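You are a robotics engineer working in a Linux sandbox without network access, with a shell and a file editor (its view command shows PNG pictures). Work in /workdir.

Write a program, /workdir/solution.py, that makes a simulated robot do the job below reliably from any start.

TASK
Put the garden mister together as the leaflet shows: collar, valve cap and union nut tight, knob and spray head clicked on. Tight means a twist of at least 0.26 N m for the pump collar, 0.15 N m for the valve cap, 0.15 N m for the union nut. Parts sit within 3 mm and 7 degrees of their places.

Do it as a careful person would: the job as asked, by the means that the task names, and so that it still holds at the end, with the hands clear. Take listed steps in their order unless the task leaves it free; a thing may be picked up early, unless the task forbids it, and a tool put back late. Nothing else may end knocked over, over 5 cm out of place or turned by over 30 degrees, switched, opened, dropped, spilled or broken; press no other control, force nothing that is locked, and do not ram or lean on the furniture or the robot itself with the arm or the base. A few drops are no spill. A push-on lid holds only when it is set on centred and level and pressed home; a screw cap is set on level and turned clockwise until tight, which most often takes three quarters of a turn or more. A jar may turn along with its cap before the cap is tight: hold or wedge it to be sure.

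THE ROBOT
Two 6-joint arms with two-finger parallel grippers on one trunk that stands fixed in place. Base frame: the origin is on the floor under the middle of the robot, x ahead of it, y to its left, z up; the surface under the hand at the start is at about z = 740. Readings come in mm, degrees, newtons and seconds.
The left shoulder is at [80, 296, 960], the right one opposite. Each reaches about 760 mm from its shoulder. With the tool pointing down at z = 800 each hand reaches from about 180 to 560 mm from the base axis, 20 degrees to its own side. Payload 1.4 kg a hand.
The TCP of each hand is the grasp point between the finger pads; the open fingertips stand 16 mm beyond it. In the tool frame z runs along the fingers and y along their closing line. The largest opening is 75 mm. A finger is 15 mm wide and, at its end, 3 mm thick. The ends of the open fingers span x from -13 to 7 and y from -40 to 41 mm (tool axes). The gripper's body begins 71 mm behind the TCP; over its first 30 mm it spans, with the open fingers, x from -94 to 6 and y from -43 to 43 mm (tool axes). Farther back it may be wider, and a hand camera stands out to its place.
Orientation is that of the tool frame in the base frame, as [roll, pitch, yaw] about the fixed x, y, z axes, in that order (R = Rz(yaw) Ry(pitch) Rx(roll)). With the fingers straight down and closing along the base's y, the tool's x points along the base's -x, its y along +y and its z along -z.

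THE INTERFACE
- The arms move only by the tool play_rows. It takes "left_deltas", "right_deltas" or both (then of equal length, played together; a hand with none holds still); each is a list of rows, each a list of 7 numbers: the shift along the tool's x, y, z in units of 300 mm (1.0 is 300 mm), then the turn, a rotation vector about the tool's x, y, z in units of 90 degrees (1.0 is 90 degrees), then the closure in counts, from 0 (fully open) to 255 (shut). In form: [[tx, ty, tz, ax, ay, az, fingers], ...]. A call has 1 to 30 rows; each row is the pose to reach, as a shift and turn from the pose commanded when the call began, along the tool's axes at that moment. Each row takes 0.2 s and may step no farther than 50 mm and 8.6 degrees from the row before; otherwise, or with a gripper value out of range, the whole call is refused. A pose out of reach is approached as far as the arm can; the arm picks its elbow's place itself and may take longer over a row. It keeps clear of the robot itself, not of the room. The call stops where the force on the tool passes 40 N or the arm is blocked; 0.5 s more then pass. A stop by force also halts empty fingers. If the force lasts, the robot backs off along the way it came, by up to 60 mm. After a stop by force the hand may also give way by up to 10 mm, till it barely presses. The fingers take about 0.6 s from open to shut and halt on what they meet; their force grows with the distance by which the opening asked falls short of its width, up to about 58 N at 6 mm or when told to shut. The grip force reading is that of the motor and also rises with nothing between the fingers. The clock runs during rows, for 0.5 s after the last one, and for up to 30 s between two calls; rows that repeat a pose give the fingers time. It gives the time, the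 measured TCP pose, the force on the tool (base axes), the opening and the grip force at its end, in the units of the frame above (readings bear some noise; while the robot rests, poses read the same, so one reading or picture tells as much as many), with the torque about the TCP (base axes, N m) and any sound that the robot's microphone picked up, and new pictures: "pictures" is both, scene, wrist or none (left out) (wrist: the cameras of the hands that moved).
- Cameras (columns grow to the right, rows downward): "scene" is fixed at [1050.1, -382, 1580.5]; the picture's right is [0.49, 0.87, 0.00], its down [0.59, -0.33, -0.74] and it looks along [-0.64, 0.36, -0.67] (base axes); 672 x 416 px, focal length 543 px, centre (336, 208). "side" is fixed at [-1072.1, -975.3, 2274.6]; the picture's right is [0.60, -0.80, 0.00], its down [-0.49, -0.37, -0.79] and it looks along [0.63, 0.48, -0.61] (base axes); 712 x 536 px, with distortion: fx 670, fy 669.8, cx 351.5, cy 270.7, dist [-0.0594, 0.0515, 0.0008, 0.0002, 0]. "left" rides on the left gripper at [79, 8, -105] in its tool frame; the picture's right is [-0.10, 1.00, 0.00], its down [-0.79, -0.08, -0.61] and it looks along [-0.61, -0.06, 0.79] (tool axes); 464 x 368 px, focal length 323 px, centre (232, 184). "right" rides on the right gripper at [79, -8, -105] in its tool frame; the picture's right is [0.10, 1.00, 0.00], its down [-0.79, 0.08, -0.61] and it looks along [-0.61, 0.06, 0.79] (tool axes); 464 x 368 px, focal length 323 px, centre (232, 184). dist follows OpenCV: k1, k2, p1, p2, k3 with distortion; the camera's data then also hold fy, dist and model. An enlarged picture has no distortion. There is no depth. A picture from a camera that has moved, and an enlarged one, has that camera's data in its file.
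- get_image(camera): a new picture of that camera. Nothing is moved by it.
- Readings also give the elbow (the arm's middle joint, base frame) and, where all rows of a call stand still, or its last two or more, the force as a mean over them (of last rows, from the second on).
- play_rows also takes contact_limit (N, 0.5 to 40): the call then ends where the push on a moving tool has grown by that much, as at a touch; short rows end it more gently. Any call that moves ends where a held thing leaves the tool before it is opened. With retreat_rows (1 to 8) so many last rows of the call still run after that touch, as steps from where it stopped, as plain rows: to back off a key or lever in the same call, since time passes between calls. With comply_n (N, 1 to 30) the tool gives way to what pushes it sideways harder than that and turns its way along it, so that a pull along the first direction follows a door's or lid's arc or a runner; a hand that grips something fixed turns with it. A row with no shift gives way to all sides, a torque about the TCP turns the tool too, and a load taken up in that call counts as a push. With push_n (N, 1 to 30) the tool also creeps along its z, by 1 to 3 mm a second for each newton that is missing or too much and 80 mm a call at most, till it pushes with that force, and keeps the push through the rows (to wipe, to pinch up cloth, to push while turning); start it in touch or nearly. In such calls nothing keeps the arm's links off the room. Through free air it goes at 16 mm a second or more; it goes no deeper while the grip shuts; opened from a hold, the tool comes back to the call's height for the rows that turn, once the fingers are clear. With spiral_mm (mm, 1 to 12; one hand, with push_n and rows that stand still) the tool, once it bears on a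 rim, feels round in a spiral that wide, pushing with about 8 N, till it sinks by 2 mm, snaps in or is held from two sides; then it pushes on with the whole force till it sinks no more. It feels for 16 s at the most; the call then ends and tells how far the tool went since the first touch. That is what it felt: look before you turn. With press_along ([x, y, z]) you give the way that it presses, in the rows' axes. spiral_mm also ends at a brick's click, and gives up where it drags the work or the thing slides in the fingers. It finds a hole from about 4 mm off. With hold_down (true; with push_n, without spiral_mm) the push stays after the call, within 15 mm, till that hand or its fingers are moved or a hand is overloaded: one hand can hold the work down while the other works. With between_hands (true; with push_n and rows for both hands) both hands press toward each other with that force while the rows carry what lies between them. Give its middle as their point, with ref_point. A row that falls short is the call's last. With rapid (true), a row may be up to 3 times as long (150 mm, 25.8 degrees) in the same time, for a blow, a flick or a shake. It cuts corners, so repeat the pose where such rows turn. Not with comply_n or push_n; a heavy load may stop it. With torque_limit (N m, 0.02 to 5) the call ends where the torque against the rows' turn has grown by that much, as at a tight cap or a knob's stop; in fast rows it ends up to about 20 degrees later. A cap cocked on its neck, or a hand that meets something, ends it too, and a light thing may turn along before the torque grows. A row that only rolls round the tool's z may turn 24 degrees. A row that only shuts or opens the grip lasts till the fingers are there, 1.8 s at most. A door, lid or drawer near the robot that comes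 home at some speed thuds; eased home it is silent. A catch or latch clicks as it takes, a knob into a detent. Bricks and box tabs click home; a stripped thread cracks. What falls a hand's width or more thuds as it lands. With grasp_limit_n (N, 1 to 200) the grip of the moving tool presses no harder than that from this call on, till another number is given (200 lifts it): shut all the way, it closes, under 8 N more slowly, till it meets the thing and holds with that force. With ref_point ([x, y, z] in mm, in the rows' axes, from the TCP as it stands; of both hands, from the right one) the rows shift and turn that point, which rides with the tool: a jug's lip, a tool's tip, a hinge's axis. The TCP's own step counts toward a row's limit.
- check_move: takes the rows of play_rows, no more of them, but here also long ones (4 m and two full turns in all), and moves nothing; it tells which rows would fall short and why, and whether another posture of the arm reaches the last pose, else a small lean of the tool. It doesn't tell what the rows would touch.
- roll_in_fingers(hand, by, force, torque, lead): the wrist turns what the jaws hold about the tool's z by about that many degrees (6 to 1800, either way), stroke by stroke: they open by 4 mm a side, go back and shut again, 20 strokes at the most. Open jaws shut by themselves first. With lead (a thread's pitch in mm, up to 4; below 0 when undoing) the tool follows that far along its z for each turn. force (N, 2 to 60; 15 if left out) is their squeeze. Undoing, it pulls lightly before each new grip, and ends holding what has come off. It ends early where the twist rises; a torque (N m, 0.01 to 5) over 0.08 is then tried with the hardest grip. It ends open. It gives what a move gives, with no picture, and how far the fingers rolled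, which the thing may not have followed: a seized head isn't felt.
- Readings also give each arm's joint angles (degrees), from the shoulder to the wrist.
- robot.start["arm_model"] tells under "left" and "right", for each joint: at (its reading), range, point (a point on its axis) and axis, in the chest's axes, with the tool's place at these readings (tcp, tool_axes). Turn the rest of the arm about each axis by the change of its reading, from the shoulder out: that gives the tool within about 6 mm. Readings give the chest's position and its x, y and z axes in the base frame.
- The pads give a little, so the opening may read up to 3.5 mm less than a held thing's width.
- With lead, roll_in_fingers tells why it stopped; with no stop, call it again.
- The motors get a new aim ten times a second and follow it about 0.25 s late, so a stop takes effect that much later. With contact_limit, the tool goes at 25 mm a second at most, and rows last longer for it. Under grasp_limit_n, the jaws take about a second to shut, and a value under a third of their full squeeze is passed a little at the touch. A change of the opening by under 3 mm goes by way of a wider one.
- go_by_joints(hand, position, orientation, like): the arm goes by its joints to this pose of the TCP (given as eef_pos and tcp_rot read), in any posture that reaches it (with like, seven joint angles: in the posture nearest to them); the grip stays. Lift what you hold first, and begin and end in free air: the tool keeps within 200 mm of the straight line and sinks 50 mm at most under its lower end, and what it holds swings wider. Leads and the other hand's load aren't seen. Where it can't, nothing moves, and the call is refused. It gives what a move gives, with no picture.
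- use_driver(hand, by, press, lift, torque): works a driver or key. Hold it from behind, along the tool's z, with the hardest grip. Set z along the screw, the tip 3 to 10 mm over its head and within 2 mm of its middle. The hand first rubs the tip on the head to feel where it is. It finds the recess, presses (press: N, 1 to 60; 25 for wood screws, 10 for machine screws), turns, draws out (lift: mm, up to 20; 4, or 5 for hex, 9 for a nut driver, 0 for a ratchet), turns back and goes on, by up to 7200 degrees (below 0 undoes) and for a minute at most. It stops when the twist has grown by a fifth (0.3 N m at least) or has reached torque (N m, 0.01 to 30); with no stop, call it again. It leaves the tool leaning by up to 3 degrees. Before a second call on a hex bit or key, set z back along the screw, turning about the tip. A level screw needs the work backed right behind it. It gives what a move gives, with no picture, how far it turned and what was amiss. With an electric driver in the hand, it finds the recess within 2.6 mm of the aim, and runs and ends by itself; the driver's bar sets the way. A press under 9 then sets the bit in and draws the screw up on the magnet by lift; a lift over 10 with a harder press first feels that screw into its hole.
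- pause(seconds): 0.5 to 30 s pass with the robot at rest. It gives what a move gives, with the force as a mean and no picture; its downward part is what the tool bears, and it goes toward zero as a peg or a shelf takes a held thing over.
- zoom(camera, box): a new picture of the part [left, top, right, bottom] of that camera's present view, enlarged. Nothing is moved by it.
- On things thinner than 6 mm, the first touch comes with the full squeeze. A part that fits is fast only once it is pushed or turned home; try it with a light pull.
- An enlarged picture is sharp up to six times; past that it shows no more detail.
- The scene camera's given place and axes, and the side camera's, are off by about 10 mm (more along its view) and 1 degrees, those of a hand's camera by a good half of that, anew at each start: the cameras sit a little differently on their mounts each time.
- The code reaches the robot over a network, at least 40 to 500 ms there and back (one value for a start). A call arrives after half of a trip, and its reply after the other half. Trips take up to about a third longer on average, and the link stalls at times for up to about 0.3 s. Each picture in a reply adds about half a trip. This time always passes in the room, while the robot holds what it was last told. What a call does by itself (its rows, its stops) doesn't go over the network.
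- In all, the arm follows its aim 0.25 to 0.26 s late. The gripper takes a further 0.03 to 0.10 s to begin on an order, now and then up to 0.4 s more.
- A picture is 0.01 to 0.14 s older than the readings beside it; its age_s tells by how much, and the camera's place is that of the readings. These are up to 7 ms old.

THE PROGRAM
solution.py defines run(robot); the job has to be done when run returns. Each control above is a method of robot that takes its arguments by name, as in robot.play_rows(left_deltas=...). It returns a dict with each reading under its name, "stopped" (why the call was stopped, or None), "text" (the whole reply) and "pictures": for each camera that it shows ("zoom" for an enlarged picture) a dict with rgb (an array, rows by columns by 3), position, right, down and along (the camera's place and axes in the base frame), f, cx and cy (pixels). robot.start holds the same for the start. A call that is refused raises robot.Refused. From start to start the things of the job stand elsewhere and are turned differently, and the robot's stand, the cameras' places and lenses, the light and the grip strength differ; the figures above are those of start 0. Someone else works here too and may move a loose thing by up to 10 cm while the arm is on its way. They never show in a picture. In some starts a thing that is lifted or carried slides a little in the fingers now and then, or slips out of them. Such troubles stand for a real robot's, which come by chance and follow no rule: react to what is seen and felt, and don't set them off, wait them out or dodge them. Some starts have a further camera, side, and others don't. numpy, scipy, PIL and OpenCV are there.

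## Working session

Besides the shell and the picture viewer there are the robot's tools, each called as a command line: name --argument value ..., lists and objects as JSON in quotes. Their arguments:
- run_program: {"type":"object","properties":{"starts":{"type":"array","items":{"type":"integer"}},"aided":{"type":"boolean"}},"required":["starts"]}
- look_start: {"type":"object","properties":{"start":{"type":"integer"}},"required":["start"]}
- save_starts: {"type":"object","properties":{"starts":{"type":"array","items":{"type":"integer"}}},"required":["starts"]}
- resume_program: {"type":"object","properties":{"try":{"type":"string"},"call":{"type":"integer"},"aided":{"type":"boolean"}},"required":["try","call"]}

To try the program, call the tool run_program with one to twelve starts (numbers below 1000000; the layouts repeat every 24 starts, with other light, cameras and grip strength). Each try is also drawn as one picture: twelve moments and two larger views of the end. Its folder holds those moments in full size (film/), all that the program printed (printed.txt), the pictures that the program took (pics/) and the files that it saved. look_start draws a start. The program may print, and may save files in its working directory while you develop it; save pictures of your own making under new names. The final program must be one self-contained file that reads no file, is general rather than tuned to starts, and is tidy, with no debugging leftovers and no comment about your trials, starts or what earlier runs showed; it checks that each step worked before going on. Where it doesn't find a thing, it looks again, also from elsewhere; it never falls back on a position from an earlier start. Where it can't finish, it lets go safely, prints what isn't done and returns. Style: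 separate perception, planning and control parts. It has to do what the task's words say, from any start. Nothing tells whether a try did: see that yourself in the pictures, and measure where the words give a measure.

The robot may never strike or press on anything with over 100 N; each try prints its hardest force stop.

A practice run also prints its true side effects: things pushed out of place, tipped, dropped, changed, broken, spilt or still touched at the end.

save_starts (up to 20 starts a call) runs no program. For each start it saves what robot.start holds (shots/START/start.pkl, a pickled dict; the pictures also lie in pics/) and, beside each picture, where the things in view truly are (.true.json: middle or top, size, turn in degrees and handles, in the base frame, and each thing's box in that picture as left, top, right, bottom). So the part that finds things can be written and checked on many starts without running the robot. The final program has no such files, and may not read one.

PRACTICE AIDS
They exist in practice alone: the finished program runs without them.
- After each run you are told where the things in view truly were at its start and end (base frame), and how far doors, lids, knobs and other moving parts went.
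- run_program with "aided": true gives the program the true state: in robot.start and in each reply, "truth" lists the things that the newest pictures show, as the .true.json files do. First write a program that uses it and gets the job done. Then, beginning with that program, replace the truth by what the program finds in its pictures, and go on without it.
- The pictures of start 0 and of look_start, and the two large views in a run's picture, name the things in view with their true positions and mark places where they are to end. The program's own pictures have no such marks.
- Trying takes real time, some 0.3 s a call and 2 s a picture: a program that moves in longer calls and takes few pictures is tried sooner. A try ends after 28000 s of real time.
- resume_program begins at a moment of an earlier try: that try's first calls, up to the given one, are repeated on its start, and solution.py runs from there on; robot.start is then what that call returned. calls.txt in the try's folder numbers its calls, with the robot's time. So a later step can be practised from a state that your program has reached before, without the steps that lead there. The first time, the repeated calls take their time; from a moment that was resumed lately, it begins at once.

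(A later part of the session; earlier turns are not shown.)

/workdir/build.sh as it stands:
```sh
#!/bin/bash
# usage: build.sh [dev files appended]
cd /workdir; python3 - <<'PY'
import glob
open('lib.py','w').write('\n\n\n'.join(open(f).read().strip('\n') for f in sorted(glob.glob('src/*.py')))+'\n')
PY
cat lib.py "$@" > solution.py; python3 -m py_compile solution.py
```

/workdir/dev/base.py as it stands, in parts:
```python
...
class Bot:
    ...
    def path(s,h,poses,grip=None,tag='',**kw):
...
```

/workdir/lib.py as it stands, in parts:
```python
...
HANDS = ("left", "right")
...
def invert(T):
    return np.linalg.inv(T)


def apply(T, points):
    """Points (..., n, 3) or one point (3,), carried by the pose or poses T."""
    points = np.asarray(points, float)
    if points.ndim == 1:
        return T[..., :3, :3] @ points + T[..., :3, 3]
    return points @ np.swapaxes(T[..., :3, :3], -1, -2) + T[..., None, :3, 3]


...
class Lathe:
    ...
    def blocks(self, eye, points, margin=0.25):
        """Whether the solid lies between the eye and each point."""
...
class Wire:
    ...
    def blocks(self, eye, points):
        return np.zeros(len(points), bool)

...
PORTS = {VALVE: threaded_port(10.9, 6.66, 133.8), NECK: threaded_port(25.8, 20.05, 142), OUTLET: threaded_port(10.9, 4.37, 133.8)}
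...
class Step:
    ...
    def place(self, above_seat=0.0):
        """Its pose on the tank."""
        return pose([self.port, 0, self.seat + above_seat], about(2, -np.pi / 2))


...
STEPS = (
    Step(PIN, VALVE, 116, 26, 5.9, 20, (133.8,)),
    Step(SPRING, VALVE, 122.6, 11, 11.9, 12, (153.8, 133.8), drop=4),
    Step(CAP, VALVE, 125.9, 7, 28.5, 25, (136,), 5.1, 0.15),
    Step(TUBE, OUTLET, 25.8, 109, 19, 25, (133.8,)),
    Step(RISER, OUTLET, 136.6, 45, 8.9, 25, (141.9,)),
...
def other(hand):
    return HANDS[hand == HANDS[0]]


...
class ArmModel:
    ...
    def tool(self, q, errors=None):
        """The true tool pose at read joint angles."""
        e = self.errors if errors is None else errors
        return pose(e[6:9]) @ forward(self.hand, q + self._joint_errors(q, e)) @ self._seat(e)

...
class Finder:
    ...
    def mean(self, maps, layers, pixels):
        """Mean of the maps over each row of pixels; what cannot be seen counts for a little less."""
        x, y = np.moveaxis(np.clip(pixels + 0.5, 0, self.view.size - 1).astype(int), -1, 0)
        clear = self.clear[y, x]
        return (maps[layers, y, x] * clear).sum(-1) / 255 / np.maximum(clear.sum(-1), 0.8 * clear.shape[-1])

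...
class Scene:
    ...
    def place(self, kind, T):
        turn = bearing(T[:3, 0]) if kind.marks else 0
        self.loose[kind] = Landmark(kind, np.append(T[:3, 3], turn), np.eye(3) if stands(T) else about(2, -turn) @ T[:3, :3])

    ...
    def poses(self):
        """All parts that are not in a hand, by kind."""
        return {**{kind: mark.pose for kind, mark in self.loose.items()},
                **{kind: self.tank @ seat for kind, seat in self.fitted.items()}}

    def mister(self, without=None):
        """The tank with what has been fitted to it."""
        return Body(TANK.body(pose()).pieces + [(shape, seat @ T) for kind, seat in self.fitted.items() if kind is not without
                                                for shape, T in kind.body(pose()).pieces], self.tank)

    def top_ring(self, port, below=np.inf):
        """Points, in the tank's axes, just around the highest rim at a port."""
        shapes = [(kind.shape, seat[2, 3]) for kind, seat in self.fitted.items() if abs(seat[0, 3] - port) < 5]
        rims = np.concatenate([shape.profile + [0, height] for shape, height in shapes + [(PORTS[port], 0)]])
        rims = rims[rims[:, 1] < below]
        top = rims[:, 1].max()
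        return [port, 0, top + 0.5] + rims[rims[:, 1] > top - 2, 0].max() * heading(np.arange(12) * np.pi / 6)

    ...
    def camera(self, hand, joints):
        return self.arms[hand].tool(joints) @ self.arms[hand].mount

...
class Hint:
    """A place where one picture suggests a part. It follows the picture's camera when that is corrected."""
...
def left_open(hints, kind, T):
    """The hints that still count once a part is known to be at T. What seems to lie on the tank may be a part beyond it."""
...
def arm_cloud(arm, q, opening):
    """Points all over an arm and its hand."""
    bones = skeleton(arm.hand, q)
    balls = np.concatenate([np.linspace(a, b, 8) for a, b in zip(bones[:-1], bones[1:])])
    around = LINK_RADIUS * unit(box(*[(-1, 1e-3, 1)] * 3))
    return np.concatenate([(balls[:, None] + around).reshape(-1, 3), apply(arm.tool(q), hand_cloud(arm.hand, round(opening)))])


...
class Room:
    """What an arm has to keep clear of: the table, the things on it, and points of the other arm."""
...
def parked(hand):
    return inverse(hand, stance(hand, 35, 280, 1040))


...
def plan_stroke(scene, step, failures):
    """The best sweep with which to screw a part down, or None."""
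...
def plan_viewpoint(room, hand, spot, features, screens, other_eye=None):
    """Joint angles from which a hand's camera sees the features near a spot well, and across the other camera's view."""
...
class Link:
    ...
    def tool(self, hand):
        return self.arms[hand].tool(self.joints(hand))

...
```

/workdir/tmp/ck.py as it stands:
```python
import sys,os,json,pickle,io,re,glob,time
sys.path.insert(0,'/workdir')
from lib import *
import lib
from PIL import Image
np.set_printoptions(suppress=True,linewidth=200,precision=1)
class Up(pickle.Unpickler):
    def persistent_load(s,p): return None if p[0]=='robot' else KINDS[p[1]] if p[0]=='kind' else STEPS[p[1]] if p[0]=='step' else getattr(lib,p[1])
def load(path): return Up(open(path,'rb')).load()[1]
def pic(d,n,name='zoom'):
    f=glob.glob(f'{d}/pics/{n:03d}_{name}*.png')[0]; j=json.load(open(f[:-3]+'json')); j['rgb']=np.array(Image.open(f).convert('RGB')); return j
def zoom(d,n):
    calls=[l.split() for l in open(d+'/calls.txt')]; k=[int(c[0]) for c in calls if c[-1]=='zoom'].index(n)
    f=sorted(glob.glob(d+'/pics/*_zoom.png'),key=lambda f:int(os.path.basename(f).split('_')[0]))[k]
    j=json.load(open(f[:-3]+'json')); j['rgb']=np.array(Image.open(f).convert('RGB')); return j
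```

```bash
cd /workdir; grep -n "class Hint" -A28 src/*.py; grep -n "def note" -A12 src/f_scene.py; grep -n "class Loose" -A16 src/f_scene.py;  sed -n 20,78p src/f_scene.py; cat dev/h.py | head -80
```

```text
src/f_scene.py:171:class Hint:
src/f_scene.py-172-    """A place where one picture suggests a part. It follows the picture's camera when that is corrected."""
src/f_scene.py-173-
src/f_scene.py-174-    def __init__(self, kind, score, view, T):
src/f_scene.py-175-        self.kind, self.score, self.view, self.first_pose, self.local = kind, score, view, T, invert(view.camera) @ T
src/f_scene.py-176-        self.floor = T[2, 3] - kind.clearing(tilt_of(T), 0)
src/f_scene.py-177-
src/f_scene.py-178-    @property
src/f_scene.py-179-    def middle(self):
src/f_scene.py-180-        ray = self.view.camera[:3, :3] @ apply(self.local, self.kind.centre)
src/f_scene.py-181-        return self.view.eye + ray * (apply(self.first_pose, self.kind.centre) - self.view.eye)[2] / ray[2]
src/f_scene.py-182-
src/f_scene.py-183-    @property
src/f_scene.py-184-    def pose(self):
src/f_scene.py-185-        T = levelled(self.view.camera @ self.local, self.first_pose, self.kind.centre)
src/f_scene.py-186-        return shifted(T, self.middle - apply(T, self.kind.centre))
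src/f_scene.py-187-
src/f_scene.py-188-    def rivals(self, hint):
src/f_scene.py-189-        """Whether another hint reads the same spot, seen from the same place, as the same kind of part."""
src/f_scene.py-190-        rays = unit(np.array([self.middle, hint.middle]) - self.view.eye)
src/f_scene.py-191-        return (hint.kind is self.kind and np.linalg.norm(hint.view.eye - self.view.eye) < 10
src/f_scene.py-192-                and np.linalg.norm(rays[0] - rays[1]) < self.kind.radius / 250)
src/f_scene.py-193-
src/f_scene.py-194-
src/f_scene.py-195-def hints_in(finder, kinds, near=np.zeros(3), within=np.inf, tank=None):
src/f_scene.py-196-    """Hints of parts that stand on the table. Given the tank's pose, also of fallen ones, there and on the tank."""
src/f_scene.py-197-    places = [(near, within, None)] + ([] if tank is None else [(tank[:3, 3], 95, TABLE_Z + TANK_TOP)])
src/f_scene.py-198-    return [Hint(kind, score, finder.view, T) for kind in kinds for tilt in ([0] if tank is None else kind.rests)
src/f_scene.py-199-            for place in places for score, T in finder.find(kind, *place, tilt=tilt * DEG)
96:    def note(self, kind, sighting):
97-        """Keeps the sighting of a part that stands on the table."""
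98-        mark = self.loose[kind]
99-        if stands(mark.pose) and mark.state[2] < TRAY_Z + 15:
100-            self.measurements.append(Measurement(mark, sighting))
101-
102-    def camera(self, hand, joints):
103-        return self.arms[hand].tool(joints) @ self.arms[hand].mount
104-
105-    def solve(self, rounds=4, views=()):
106-        """Adjusts the arms' errors and the landmarks to all measurements, giving outliers little weight."""
107-        data = self.measurements
108-        marks = list(dict.fromkeys(m.landmark for m in data))
--
241:def note_everywhere(scene, kind, finders, radius, doubt):
242-    """Notes a placed part in all pictures that show it."""
243-    for finder in finders:
244-        for score, T in finder.find(kind, scene.loose[kind].state, radius, count=1):
245-            if score > (0.6 if kind is TANK else 0.35 + 0.003 * radius):
246-                seen = sight(finder.view, kind.body(T), picture_prior(finder.view, kind, T, doubt))
247-                if seen and seen.quality > 0.4:
248-                    scene.note(kind, seen)
249-
250-
251-def calibrate(scene, finders, hints):
252-    """Fits the arms' errors to the likeliest places of the parts, and finds the furniture."""
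253-    for radius, doubt in ((45, 3 * DEG), (18, 1 * DEG)):
    """A sighting in the camera's own axes, with weights that allow for the play in the arm."""

    def __init__(self, landmark, sighting):
        view = sighting.view
        self.landmark, self.hand, self.joints = landmark, view.hand, view.joints
        self.pose = invert(view.camera) @ sighting.pose
        to_camera = np.kron(np.eye(2), view.camera[:3, :3].T)
        covariance = invert(sighting.information + invert(spread(100, 1)))
        self.offset = to_camera @ covariance @ sighting.pull
        ray = self.pose[:3, 3]
        play = spread(0.7 + 0.002 * np.linalg.norm(ray), 0.5 * DEG)
        play[:3, :3] += 0.008 ** 2 * np.outer(ray, ray)
        self.weights = invert(np.linalg.cholesky(to_camera @ covariance @ to_camera.T + play))


class Scene:
    """Where the loose parts stand. Every sighting also sharpens the models of the arms."""

    def __init__(self):
        self.arms = {hand: ArmModel(hand) for hand in HANDS}
        self.loose = {}
        self.measurements = []
        self.trays, self.socket_tray, self.leaflet = [], None, None
        self.fitted = {}
        self.lost_at = None
        self.arm_margin = 26.0  # the gap to keep between the arms; it grows where the robot wants more

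    def tray_level(self, point):
        return TRAY_Z if any((abs(apply(invert(T), point[:3])[:2]) < TRAY_SIZE / 2).all() for T in self.trays) else TABLE_Z

    def floor(self, point):
        """The height of the tank, tray or table under a point."""
        on_tank = point[2] > TABLE_Z + TANK_TOP / 2 and (abs(apply(invert(self.tank), point)[:2]) < [100, 60]).all()
        return TABLE_Z + TANK_TOP if on_tank else self.tray_level(point)

    def overhang(self, points):
        """How far points lie outside of what is sure to be table: it reaches at least from tray to tray."""
        corners = np.concatenate([apply(T, box(*np.outer(TRAY_SIZE, [-0.5, 0.5]), [0])) for T in self.trays])
        sides = ConvexHull(corners[:, :2]).equations
        return (points[..., :2] @ sides[:, :2].T + sides[:, 2]).max(-1)

    def place(self, kind, T):
        turn = bearing(T[:3, 0]) if kind.marks else 0
        self.loose[kind] = Landmark(kind, np.append(T[:3, 3], turn), np.eye(3) if stands(T) else about(2, -turn) @ T[:3, :3])

    @property
    def tank(self):
        return self.loose[TANK].pose

    def poses(self):
        """All parts that are not in a hand, by kind."""
        return {**{kind: mark.pose for kind, mark in self.loose.items()},
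                **{kind: self.tank @ seat for kind, seat in self.fitted.items()}}

    def mister(self, without=None):
        """The tank with what has been fitted to it."""
        return Body(TANK.body(pose()).pieces + [(shape, seat @ T) for kind, seat in self.fitted.items() if kind is not without
                                                for shape, T in kind.body(pose()).pieces], self.tank)


# ---------------- dev harness ----------------
import pickle, sys, time, os, io, traceback
np.set_printoptions(suppress=True, linewidth=200, precision=1)
G = globals(); LOG = open('log.txt', 'w'); OV = []
def log(*a):
    print(f'[{D.n}]', *a, file=LOG, flush=True)
class D: step = None; n = 0; robot = None; truth = {}; fit = None; pics = 0
class Spy:
    def __init__(s, r): s.r = r; s.start = r.start; s.Refused = r.Refused
    def __getattr__(s, name):
        f = getattr(s.r, name)
        def g(**k):
            D.n += 1; r = f(**k)
            for t in r.get('truth') or []:
                o = D.truth.get(t['name']); D.truth[t['name']] = t
                if o and 'tray' not in t['name'] and 'centre' in t and np.linalg.norm(np.subtract(o['centre'], t['centre'])) > 5 and not (D.step and t['name'].endswith(D.step.kind.name) and any(D.fit.mover.loads.values())):
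                    log('MOVED', t['name'], o['centre'], '->', t['centre'], 'tilt', t.get('tilt'))
            extra = [l for l in r['text'].split('\n') if not any(l.startswith(p) for p in ('left_', 'right_', 'clock', 'chest', 'pics', 'truth'))]
            if name == 'play_rows' and (r['stopped'] or any(w in r['text'] for w in ('reach', 'sound', 'heard', 'body', 'click', 'thud', 'crack'))): log('  !!', r['stopped'], [l[:150] for l in extra if 'allow a turn' not in l and 'stopped in' not in l])
            return r
        return g
def _names():
    out = {id(k): ('kind', i) for i, k in enumerate(KINDS)}; out.update({id(k): ('step', i) for i, k in enumerate(STEPS)})
    out.update({id(v): ('g', n) for n, v in G.items() if isinstance(v, type) and v.__module__ == Scene.__module__}); return out
class Pk(pickle.Pickler):
    def persistent_id(s, o):
        if o is D.robot: return ('robot', 0)
        return s.names.get(id(o))
class Up(pickle.Unpickler):
    def persistent_load(s, p): return D.robot if p[0] == 'robot' else KINDS[p[1]] if p[0] == 'kind' else STEPS[p[1]] if p[0] == 'step' else G[p[1]]
def checkpoint(tag, *extra):
    b = io.BytesIO(); p = Pk(b); p.names = _names(); p.dump((D.n, D.fit, extra)); open(f'ck_{tag}.pkl', 'wb').write(b.getvalue()); log('checkpoint', tag)
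def restore(path):
    D.n, D.fit, extra = Up(open(path, 'rb')).load(); return extra
def tru(kind):
    t = [t for n, t in D.truth.items() if n.endswith(kind.name)]
    return t and (t[0]['centre'], t[0]['foot_top_z'], t[0]['yaw'], t[0]['tilt']) or ()
def overlay(view, bodies, text):
    im = (255 * (np.clip(view.image, 0, 255) / 255.) ** 0.7).astype(np.uint8)
    for b, scr, col in bodies:
        for u in view.project(visible_outline(view, b, scr, 5)[0]): cv2.circle(im, tuple(int(x) for x in np.round(u)), 1, col, -1)
    im = np.ascontiguousarray(im[::-1, ::-1]); cv2.putText(im, text, (2, 16), 0, .55, (0, 0, 0), 3); cv2.putText(im, text, (2, 16), 0, .55, (255, 255, 0), 1)
    os.makedirs('ov', exist_ok=True); D.pics += 1; cv2.imwrite(f'ov/{D.n:04d}_{D.pics % 10}.jpg', im[..., ::-1])
def _wrap(cls, name):
    def deco(f):
        old = getattr(cls, name); setattr(cls, name, lambda *a, **k: f(old, *a, **k))
    return deco
_sight = sight; LAST = []
def sight(view, body, prior, screens=()):
    s = _sight(view, body, prior, screens); LAST.append((view, body, screens, s)); del LAST[:-4]; return s
def draw_last(n, text):
    L = LAST[-n:]
    if not L: return
    q = ' '.join(f'{s.quality:.2f}/{s.share:.1f}' if s else 'none' for *_, s in L)
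    overlay(L[0][0], [(Body(b.pieces, s.pose if s else b.pose), scr, c) for (v, b, scr, s), c in zip(L, ((0, 255, 0), (255, 0, 255)))], f'{D.n} {text} {q}'); return q
@_wrap(Observer, 'inspect')
def _(old, s, hand, kind, T, prior, port=None):
    LAST.clear(); r = old(s, hand, kind, T, prior, port); log('inspect', hand, kind.name, T[:3, 3], draw_last(1, kind.name), twist_between(T, r.pose)[:3] if r else 'REJECT'); return r
@_wrap(Alignment, 'take_in')
def _(old, s, label, views, mister, tool):
    LAST.clear(); r = old(s, label, views, mister, tool); k = np.tile([1, 1, 1, 1 / DEG, 1 / DEG, 1 / DEG], 3); x = s.state * k; L = list(LAST); q = []
    for v, f in zip(views, r): LAST[:] = [l for l in L if l[0] is v]; q += [v.hand, draw_last(2, str(label)[:5]), 'MISS' * int((f < 0).any())]
    log(' align', str(label)[:5], *q, x[:6], x[6:12], x[12:]); return r
def peek(*kinds): D.truth and D.robot.get_image(camera='scene'); log('truth', *[(k.name, tru(k)) for k in kinds])
def feel(hand, tag=''):
    r = D.fit.link.reply; log('  feel', tag, 'F', np.array(r[hand + '_force']), 'M', np.round(r[hand + '_wrist_torque'], 2).tolist(), 'w', r[hand + '_width'], 'g', r[hand + '_grasp_force'])
@_wrap(Insertion, 'sink')
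def _(old, s, height):
    d = s.alignment.doubt(s.link.tool(s.hand)); r = old(s, height); feel(s.hand, f'sink {height:.0f} short {r:.1f} doubt {d:.2f}'); return r
@_wrap(Insertion, 'watch')
def _(old, s, gate):
    d = s.alignment and s.alignment.doubt(s.link.tool(s.hand)); old(s, gate); log('WATCH', s.kind.name, s.lookers, d and round(d, 2))
@_wrap(Link, 'twist')
def _(old, s, hand, centre):
    r = old(s, hand, centre); log(f'   twist {r:.2f} yaw {bearing(s.tool(hand)[:3, 1]) / DEG:.0f} F', s.force(hand), s.pushes[hand]); return r
def begin(robot, ck=None):
    D.robot = Spy(robot)
    for t in robot.start.get('truth') or []: D.truth[t['name']] = t
    if ck:
```

```bash
cd /workdir/tmp; cat > t64.py <<'E'
from t45 import *
import time
from multiprocessing import Pool
def job(d):
    out=[]
    J=load(d+'/ck_survey.pkl'); S=J.scene
    # refined sightings explained by others?
    bad=0; n=0
    for m in S.measurements:
        k=m.landmark.kind
        if k not in S.loose or S.loose[k] is not m.landmark: continue
        class V: pass
        v=V(); v.camera=S.camera(m.hand,m.joints); v.eye=v.camera[:3,3]
        h=[Hint(k,.5,v,S.loose[k].pose)]; n+=1
        for kk,T in S.poses().items():
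            if kk is not k and not left_open(h,kk,T): bad+=1; out.append(f'{k.name}<{kk.name}')
    out.append(f'{bad}/{n}')
    for ck,step in (('spring',STEPS[2]),('pipe',STEPS[5]),('bush',STEPS[10])):
        if not os.path.exists(f'{d}/ck_{ck}.pkl'): continue
        J=load(f'{d}/ck_{ck}.pkl'); S=J.scene; S.loose.pop(step.kind,None); S.fitted[step.kind]=step.place(step.rest)
        F=[]
        for i in range(3):
            t=time.time(); s=plan_stroke(S,step,F)
            if not s: out.append(f'{ck}: none'); break
            h=s.holding; out.append(f'{ck} {s.hand[0]} g{int(h.grips)} {h.tool[:3,3].round()} {s.score:.1f} {time.time()-t:.0f}s;'); F.append(h)
        for port in (step.port,):
          for hand in HANDS:
            rings = [apply(S.tank, S.top_ring(*top)) for top in [*product([port, *PORTS], [175]), (port,)]]
            t=time.time(); room=Room(S,(),arm_cloud(S.arms[other(hand)],parked(other(hand)),3))
            q = plan_viewpoint(room, hand, apply(S.tank, [port / 2, 0, 140]), rings, [S.mister()])
            if q is None: out.append(f'{hand} NOVIEW'); continue
            cam=S.camera(hand,q); fr=[]
            for r in rings:
                l=apply(invert(cam),r); a,dn=abs(l[:,0]/l[:,2]),l[:,1]/l[:,2]
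                fr.append(round(float(((a<.7)&(abs(dn)<.56)&(dn<a-.06)&~S.mister().blocks(cam[:3,3],r)).mean()),1))
            out.append(f'{hand[0]} {fr} d{np.linalg.norm(cam[:3,3]-rings[0].mean(0)):.0f} {time.time()-t:.1f}s')
        out.append('\n   ')
    return d[14:]+' '+' '.join(out)
with Pool(4) as p:
    for r in p.imap(job,sorted(glob.glob('/workdir/runs/044_*'))): print(r,flush=True)
E
nproc; time OMP_NUM_THREADS=1 python3 t64.py
```

```text
2
044_start36 0/65 spring r g1 [-142.    1.   66.] -1.9 4s; spring r g1 [-142.   -1.   66.] -1.9 4s; spring r g1 [-141.    0.   67.] -1.9 4s; l [1.0, 1.0, 1.0, 1.0, 1.0] d339 0.2s r [1.0, 1.0, 1.0, 1.0, 1.0] d210 0.4s 
    pipe r g1 [-142.    2.   65.] -2.1 5s; pipe l g0 [ 81. -34. 132.] -2.2 4s; pipe l g0 [ 78. -37. 132.] -2.2 5s; l [0.9, 1.0, 1.0, 0.9, 1.0] d228 1.9s r [0.9, 1.0, 1.0, 0.9, 1.0] d199 1.6s 
    bush r g1 [-142.    1.   66.] -2.7 8s; bush r g1 [-142.   -1.   66.] -2.7 8s; bush r g1 [-141.   -1.   67.] -2.7 9s; l [0.8, 1.0, 0.8, 0.9, 1.0] d303 2.5s r [0.8, 1.0, 0.8, 0.9, 1.0] d193 1.9s 
   
044_start39 0/53 spring l g0 [-81.  34. 132.] -1.1 5s; spring l g0 [-78.  37. 132.] -1.1 4s; spring l g0 [-70.  31. 136.] -1.4 5s; l [1.0, 1.0, 1.0, 1.0, 1.0] d174 0.3s r [1.0, 1.0, 1.0, 1.0, 1.0] d198 0.5s 
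    pipe r g0 [ 82. -32. 132.] -1.7 4s; pipe r g0 [ 83. -28. 132.] -1.7 4s; pipe r g0 [ 79. -35. 132.] -1.7 4s; l [0.9, 1.0, 1.0, 0.9, 1.0] d276 1.4s r [0.9, 1.0, 1.0, 0.9, 1.0] d277 2.1s 
    bush l g0 [-82.  32. 132.] -2.3 10s; bush l g0 [-79.  35. 132.] -2.5 10s; bush l g0 [-76.  38. 132.] -2.8 10s; l [0.8, 1.0, 0.8, 0.9, 1.0] d193 5.0s r [0.8, 1.0, 0.8, 0.9, 1.0] d193 2.7s 
   
044_start40 0/58 spring r g0 [-72.  21. 136.] -1.4 6s; spring l g0 [-69.  35. 135.] -1.4 5s; spring l g0 [-70.  38. 133.] -1.3 5s; l [1.0, 1.0, 1.0, 1.0, 1.0] d175 0.3s r [1.0, 1.0, 1.0, 1.0, 1.0] d174 0.3s 
    pipe l g0 [ 79.  35. 132.] -2.3 5s; pipe l g0 [ 82.  32. 132.] -2.3 5s; pipe l g0 [ 76.  38. 132.] -2.3 5s; l [0.9, 1.0, 1.0, 0.9, 1.0] d277 1.9s r [0.9, 1.0, 1.0, 0.9, 1.0] d277 1.5s 
    bush l g0 [-70.  39. 132.] -2.7 8s; bush l g0 [-66.  37. 133.] -3.3 9s; bush l g0 [-70.  39. 132.] -3.7 9s; l [0.8, 1.0, 0.8, 0.9, 1.0] d193 4.0s r [0.8, 1.0, 0.8, 0.9, 1.0] d193 4.5s 
   
044_start41 0/62 spring r g1 [-141.    2.   66.] -2.3 7s; spring r g0 [-79.  35. 132.] -2.6 7s; spring r g0 [-76.  38. 132.] -2.6 7s; l [1.0, 1.0, 1.0, 1.0, 1.0] d274 0.2s r [1.0, 1.0, 1.0, 1.0, 1.0] d275 0.2s 
    pipe l g0 [ 74. -38. 132.] -1.6 6s; pipe l g0 [ 70. -35. 135.] -1.6 5s; pipe l g0 [ 70. -38. 133.] -1.6 6s; l [0.9, 1.0, 1.0, 0.9, 1.0] d227 3.3s r [0.9, 1.0, 1.0, 0.9, 1.0] d226 2.9s 
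    bush r g0 [-78.  37. 132.] -5.1 12s; bush r g0 [-81.  34. 132.] -5.1 11s; bush r g0 [-74.  38. 132.] -5.8 11s; l [0.8, 1.0, 0.8, 0.9, 1.0] d193 3.6s r [0.8, 1.0, 0.8, 0.9, 1.0] d243 3.5s 
   
044_start42 0/61 spring l g0 [-76.  38. 132.] -0.9 4s; spring l g0 [-69.  30. 136.] -1.8 7s; spring l g0 [-71.  32. 136.] -1.8 7s; l [1.0, 1.0, 1.0, 1.0, 1.0] d175 0.2s r [1.0, 1.0, 1.0, 1.0, 1.0] d175 0.2s 
    pipe r g0 [ 79. -35. 132.] -1.9 6s; pipe r g0 [ 76. -38. 132.] -1.9 6s; pipe r g0 [ 72. -39. 132.] -1.9 6s; l [0.9, 1.0, 1.0, 0.9, 1.0] d278 1.7s r [0.9, 1.0, 1.0, 0.9, 1.0] d278 1.7s 
   
044_start43 spray head<tank 1/61 spring l g0 [-79. -35. 132.] -2.1 6s; spring l g0 [-76. -38. 132.] -2.1 6s; spring l g0 [-81.  20. 132.] -2.2 7s; l [1.0, 1.0, 1.0, 1.0, 1.0] d275 0.2s r [1.0, 1.0, 1.0, 1.0, 1.0] d275 0.2s 
    pipe l g0 [ 72. -39. 132.] -1.5 4s; pipe l g0 [ 70. -35. 135.] -1.5 4s; pipe l g0 [ 68. -34. 135.] -1.5 5s; l [0.9, 1.0, 1.0, 0.9, 1.0] d227 3.3s r [0.9, 1.0, 1.0, 0.9, 1.0] d229 2.9s 
    bush r g0 [-78.  37. 132.] -5.8 12s; bush r g0 [-74.  38. 132.] -6.5 13s; bush r g0 [-70.  39. 132.] -6.8 14s; l [0.8, 1.0, 0.8, 0.9, 1.0] d193 4.2s r [0.8, 1.0, 0.8, 0.9, 1.0] d243 3.5s 
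   
044_start44 0/69 spring r g1 [-142.    2.   66.] -1.1 4s; spring r g1 [-142.   -2.   65.] -1.1 4s; spring r g1 [-141.   -3.   66.] -1.1 4s; l [1.0, 1.0, 1.0, 1.0, 1.0] d222 0.1s r [1.0, 1.0, 1.0, 1.0, 1.0] d177 0.1s 
    pipe r g1 [-142.    2.   66.] -1.4 5s; pipe l g0 [ 83. -28. 132.] -1.6 5s; pipe l g0 [ 82. -32. 132.] -1.6 5s; l [0.9, 1.0, 1.0, 0.9, 1.0] d227 2.9s r [0.9, 1.0, 1.0, 0.9, 1.0] d272 1.8s 
    bush r g1 [-142.    1.   65.] -1.8 13s; bush r g1 [-142.   -1.   65.] -1.8 13s; bush r g1 [-141.    0.   66.] -1.8 14s; l [0.8, 1.0, 0.8, 0.9, 1.0] d243 3.4s r [0.8, 1.0, 0.8, 0.9, 1.0] d193 3.7s 
   
044_start45 0/69 spring r g1 [-142.   -1.   66.] -0.9 4s; spring r g1 [-140.   -1.   67.] -0.9 4s; spring r g1 [-141.   -2.   66.] -1.0 4s; l [1.0, 1.0, 1.0, 1.0, 1.0] d219 0.2s r [1.0, 1.0, 1.0, 1.0, 1.0] d174 0.2s 
    pipe l g0 [ 83. -28. 132.] -1.7 4s; pipe l g0 [ 82. -32. 132.] -1.7 5s; pipe l g0 [ 82. -24. 133.] -1.7 5s; l [0.9, 1.0, 1.0, 0.9, 1.0] d227 2.4s r [0.9, 1.0, 1.0, 0.9, 1.0] d272 1.4s 
    bush r g1 [-142.    0.   65.] -1.8 14s; bush r g1 [-141.    0.   66.] -1.8 14s; bush r g1 [-141.    2.   66.] -2.0 12s; l [0.8, 1.0, 0.8, 0.9, 1.0] d243 2.4s r [0.8, 1.0, 0.8, 0.9, 1.0] d193 2.7s 
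   
044_start46 0/62 spring r g0 [-79.  35. 132.] -1.8 6s; spring r g0 [-82.  32. 132.] -1.8 6s; spring r g0 [-76.  38. 132.] -1.7 6s; l [1.0, 1.0, 1.0, 1.0, 1.0] d277 0.3s r [1.0, 1.0, 1.0, 1.0, 1.0] d207 0.4s 
    pipe l g0 [ 76. -38. 132.] -1.5 4s; pipe l g0 [ 72. -39. 132.] -1.5 4s; pipe l g0 [ 70. -35. 135.] -1.5 4s; l [0.9, 1.0, 1.0, 0.9, 1.0] d228 3.4s r [0.9, 1.0, 1.0, 0.9, 1.0] d226 3.2s 
    bush r g0 [-78.  37. 132.] -5.5 14s; bush r g0 [-81.  34. 132.] -5.5 8s; bush r g0 [-74.  38. 132.] -6.0 6s; l [0.8, 1.0, 0.8, 0.9, 1.0] d243 1.6s r [0.8, 1.0, 0.8, 0.9, 1.0] d193 1.8s 
   
044_start47 0/63 spring l g0 [-68.  38. 132.] -1.4 5s; spring r g0 [-72.  21. 136.] -1.4 4s; spring r g0 [-70.  22. 136.] -1.5 3s; l [1.0, 1.0, 1.0, 1.0, 1.0] d174 0.1s r [1.0, 1.0, 1.0, 1.0, 1.0] d176 0.1s 
    pipe l g0 [ 79.  35. 132.] -2.2 2s; pipe l g0 [ 82. -22. 132.] -2.3 2s; pipe l g0 [ 82.  32. 132.] -2.3 2s; l [0.9, 1.0, 1.0, 0.9, 1.0] d277 0.8s r [0.9, 1.0, 1.0, 0.9, 1.0] d276 0.6s 
    bush l g0 [-66.  37. 133.] -3.3 4s; bush l g0 [-66.  37. 133.] -4.3 4s; bush l g0 [-66.  37. 133.] -5.3 4s; l [0.8, 1.0, 0.8, 0.9, 1.0] d193 1.6s r [0.8, 1.0, 0.8, 0.9, 1.0] d193 2.2s 
   
real	3m6.058s
user	5m53.305s
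sys	0m1.318s
```

```bash
cd /workdir; sed -n 232,258p src/d_vision.py; sed -n 80,140p dev/h.py; ./build.sh dev/h.py; rm -rf tmp/src_045; cp -r src tmp/src_045; du -sh runs; df -h . | tail -1
```

```text
        seen.pull = seen.information @ twist
    return seen


def nozzle_matches(seen):
    """How well each point in view on the spray head's nozzle is matched."""
    return seen.matches[np.linalg.norm(apply(invert(seen.pose), seen.points)[:, :2], axis=1) > HEAD.radius + 2]


def port_match(seen, port):
    """How well a port of the mister is matched, with what is on it."""
    matches = seen.matches[abs(apply(invert(seen.pose), seen.points)[:, 0] - port) < 33]
    return matches.mean() if len(matches) > 20 else 0


def convincing(seen, kind, port=None):
    """Whether a sighting is good. A nozzle in view has to fit, and of the mister the given port or else at least two."""
    if not seen or kind is HEAD and len(nozzle := nozzle_matches(seen)) > 20 and nozzle.mean() < 0.35:
        return False
    if kind is not TANK:
        return seen.quality > 0.45 * kind.clarity and seen.share > 0.2
    if port is not None:
        return seen.quality > 0.36 and port_match(seen, port) > 0.48
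    return seen.quality > 0.36 and sum(port_match(seen, port) > 0.27 for port in PORTS) > 1


@lru_cache(maxsize=200)
    if ck:
        extra = restore(ck); L = D.fit.link; L.reply = robot.start
        if not hasattr(L, 'pushes'): L.aims = {x: L.joints(x) for x in HANDS}; L.pushes = {x: np.zeros(3) for x in HANDS}
        return extra
    D.fit = Job(D.robot); return ()
def guarded(f):
    def run(robot):
        try: f(robot)
        except Exception: log(traceback.format_exc()); print(traceback.format_exc()[-100:])
    return run
@_wrap(Link, 'grip')
def _(old, s, hand, opening, **k):
    r = old(s, hand, opening, **k)
    if k: log('  grip', hand, r, k, s.reply[hand + '_grasp_force'], s.force(hand))
    return r
@_wrap(Observer, 'find_on_mister')
def _(old, s, hand, step, up):
    LAST.clear(); r = old(s, hand, step, up); q = draw_last(1, 'seat'); t = tru(step.kind)
    log('SEAT', step.kind.name, q, None if r is None else (r[:3, 3] - step.place()[:3, 3]), 'true', t and round(t[1][0] - 740 - step.seat, 1), t and t[3], '' if r is None or not step.kind.marks or not t else (round(bearing(r[:3, 0]) / DEG), tru(TANK) and t[2] - tru(TANK)[2])); return r
@_wrap(Screwer, 'turn')
def _(old, s, th, stroke):
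    n = len(th.twists); r = old(s, th, stroke); log(' turned', round(r / DEG), 'to go', round(th.to_go / DEG), np.round(th.twists[n:], 2).tolist(), f'idle {np.percentile(th.idle, 70):.2f}', 'pin', s.link.force(other(stroke.hand))); return r
@_wrap(Link, 'press')
def _(old, s, hand, force):
    r = old(s, hand, force)
    if force > 6: log('  press', hand, force, r, s.force(hand), s.tool(hand)[:3, 3])
    return r
_pg = plan_taking
def plan_taking(scene, step, choosy):
    t = time.time(); g = _pg(scene, step, choosy); T = scene.loose[step.kind].pose
    log('=====', step.kind.name, g and (g.hand, round(np.arccos(-g.tool[2,2]) / DEG), round(np.arcsin(g.tool[2,1]) / DEG), round(float(g.score), 1), getattr(g, 'final', 'RAKE')),
        'at', apply(T, step.kind.centre), 'tilt', round(tilt_of(T) / DEG), 'true', tru(step.kind), f'{time.time() - t:.0f}s'); return g
@_wrap(Observer, 'examine')
def _(old, s, hint):
    r = old(s, hint); log('  hint', hint.kind.name, f'{hint.score:.2f}', hint.middle, 'tilt', round(tilt_of(hint.pose) / DEG), '->', r and (round(r.quality, 2), apply(r.pose, hint.kind.centre), round(tilt_of(r.pose) / DEG))); return r
@_wrap(Observer, 'search')
def _(old, s, kinds, *a, **k):
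    t = time.time(); n = D.n; r = old(s, kinds, *a, **k)
    if kinds: log('SEARCH', [x.name for x in kinds], 'missing', [x.name for x in r], D.n - n, 'calls', f'{time.time() - t:.0f}s', 'true', tru(kinds[0]))
    return r
@_wrap(Fitter, 'put_down')
def _(old, s, hand, T):
    log('PUTDOWN', hand, T[:3, 3], 'tilt', round(tilt_of(T) / DEG)); old(s, hand, T)
@_wrap(Observer, 'check_load')
def _(old, s, hand):
    LAST.clear(); g = s.mover.loads[hand].grip; r = old(s, hand); d = r.grip @ invert(g)
    log(' load', r.kind.name, draw_last(2, 'load'), apply(d, PINCH) - PINCH, rotation_vector(d[:3, :3]) / DEG, 'w', s.link.opening(hand), 'true', tru(r.kind)); return r
_init = Trouble.__init__
def _ti(s, *a): _init(s, *a); log('TROUBLE', *a, D.step and tru(D.step.kind))
Trouble.__init__ = _ti
@_wrap(Job, 'complete')
def _(old, s, step):
    D.step = step; t = time.time(); old(s, step); log('DONE', step.kind.name, f'{time.time() - t:.0f}s', 'clock', s.link.reply.get('clock'), 'tank', tru(TANK)[::2], (peek(step.kind, TANK) or '') if step.clicks else ''); checkpoint(step.kind.name.split()[-1])
@_wrap(Job, '__init__')
def _(old, s, robot):
    for t in robot.start.get('truth') or []: D.truth[t['name']] = t
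    D.robot = robot if isinstance(robot, Spy) else Spy(robot); old(s, D.robot); D.fit = s
@_wrap(Observer, 'survey')
def _(old, s):
    old(s); log('missing', [k.name for k in KINDS if k not in s.scene.loose], 'tank', tru(TANK)[::2]); checkpoint('survey')
run = guarded(run)
8.8G	runs
/dev/vda        252G   11G   71G  13% /
```

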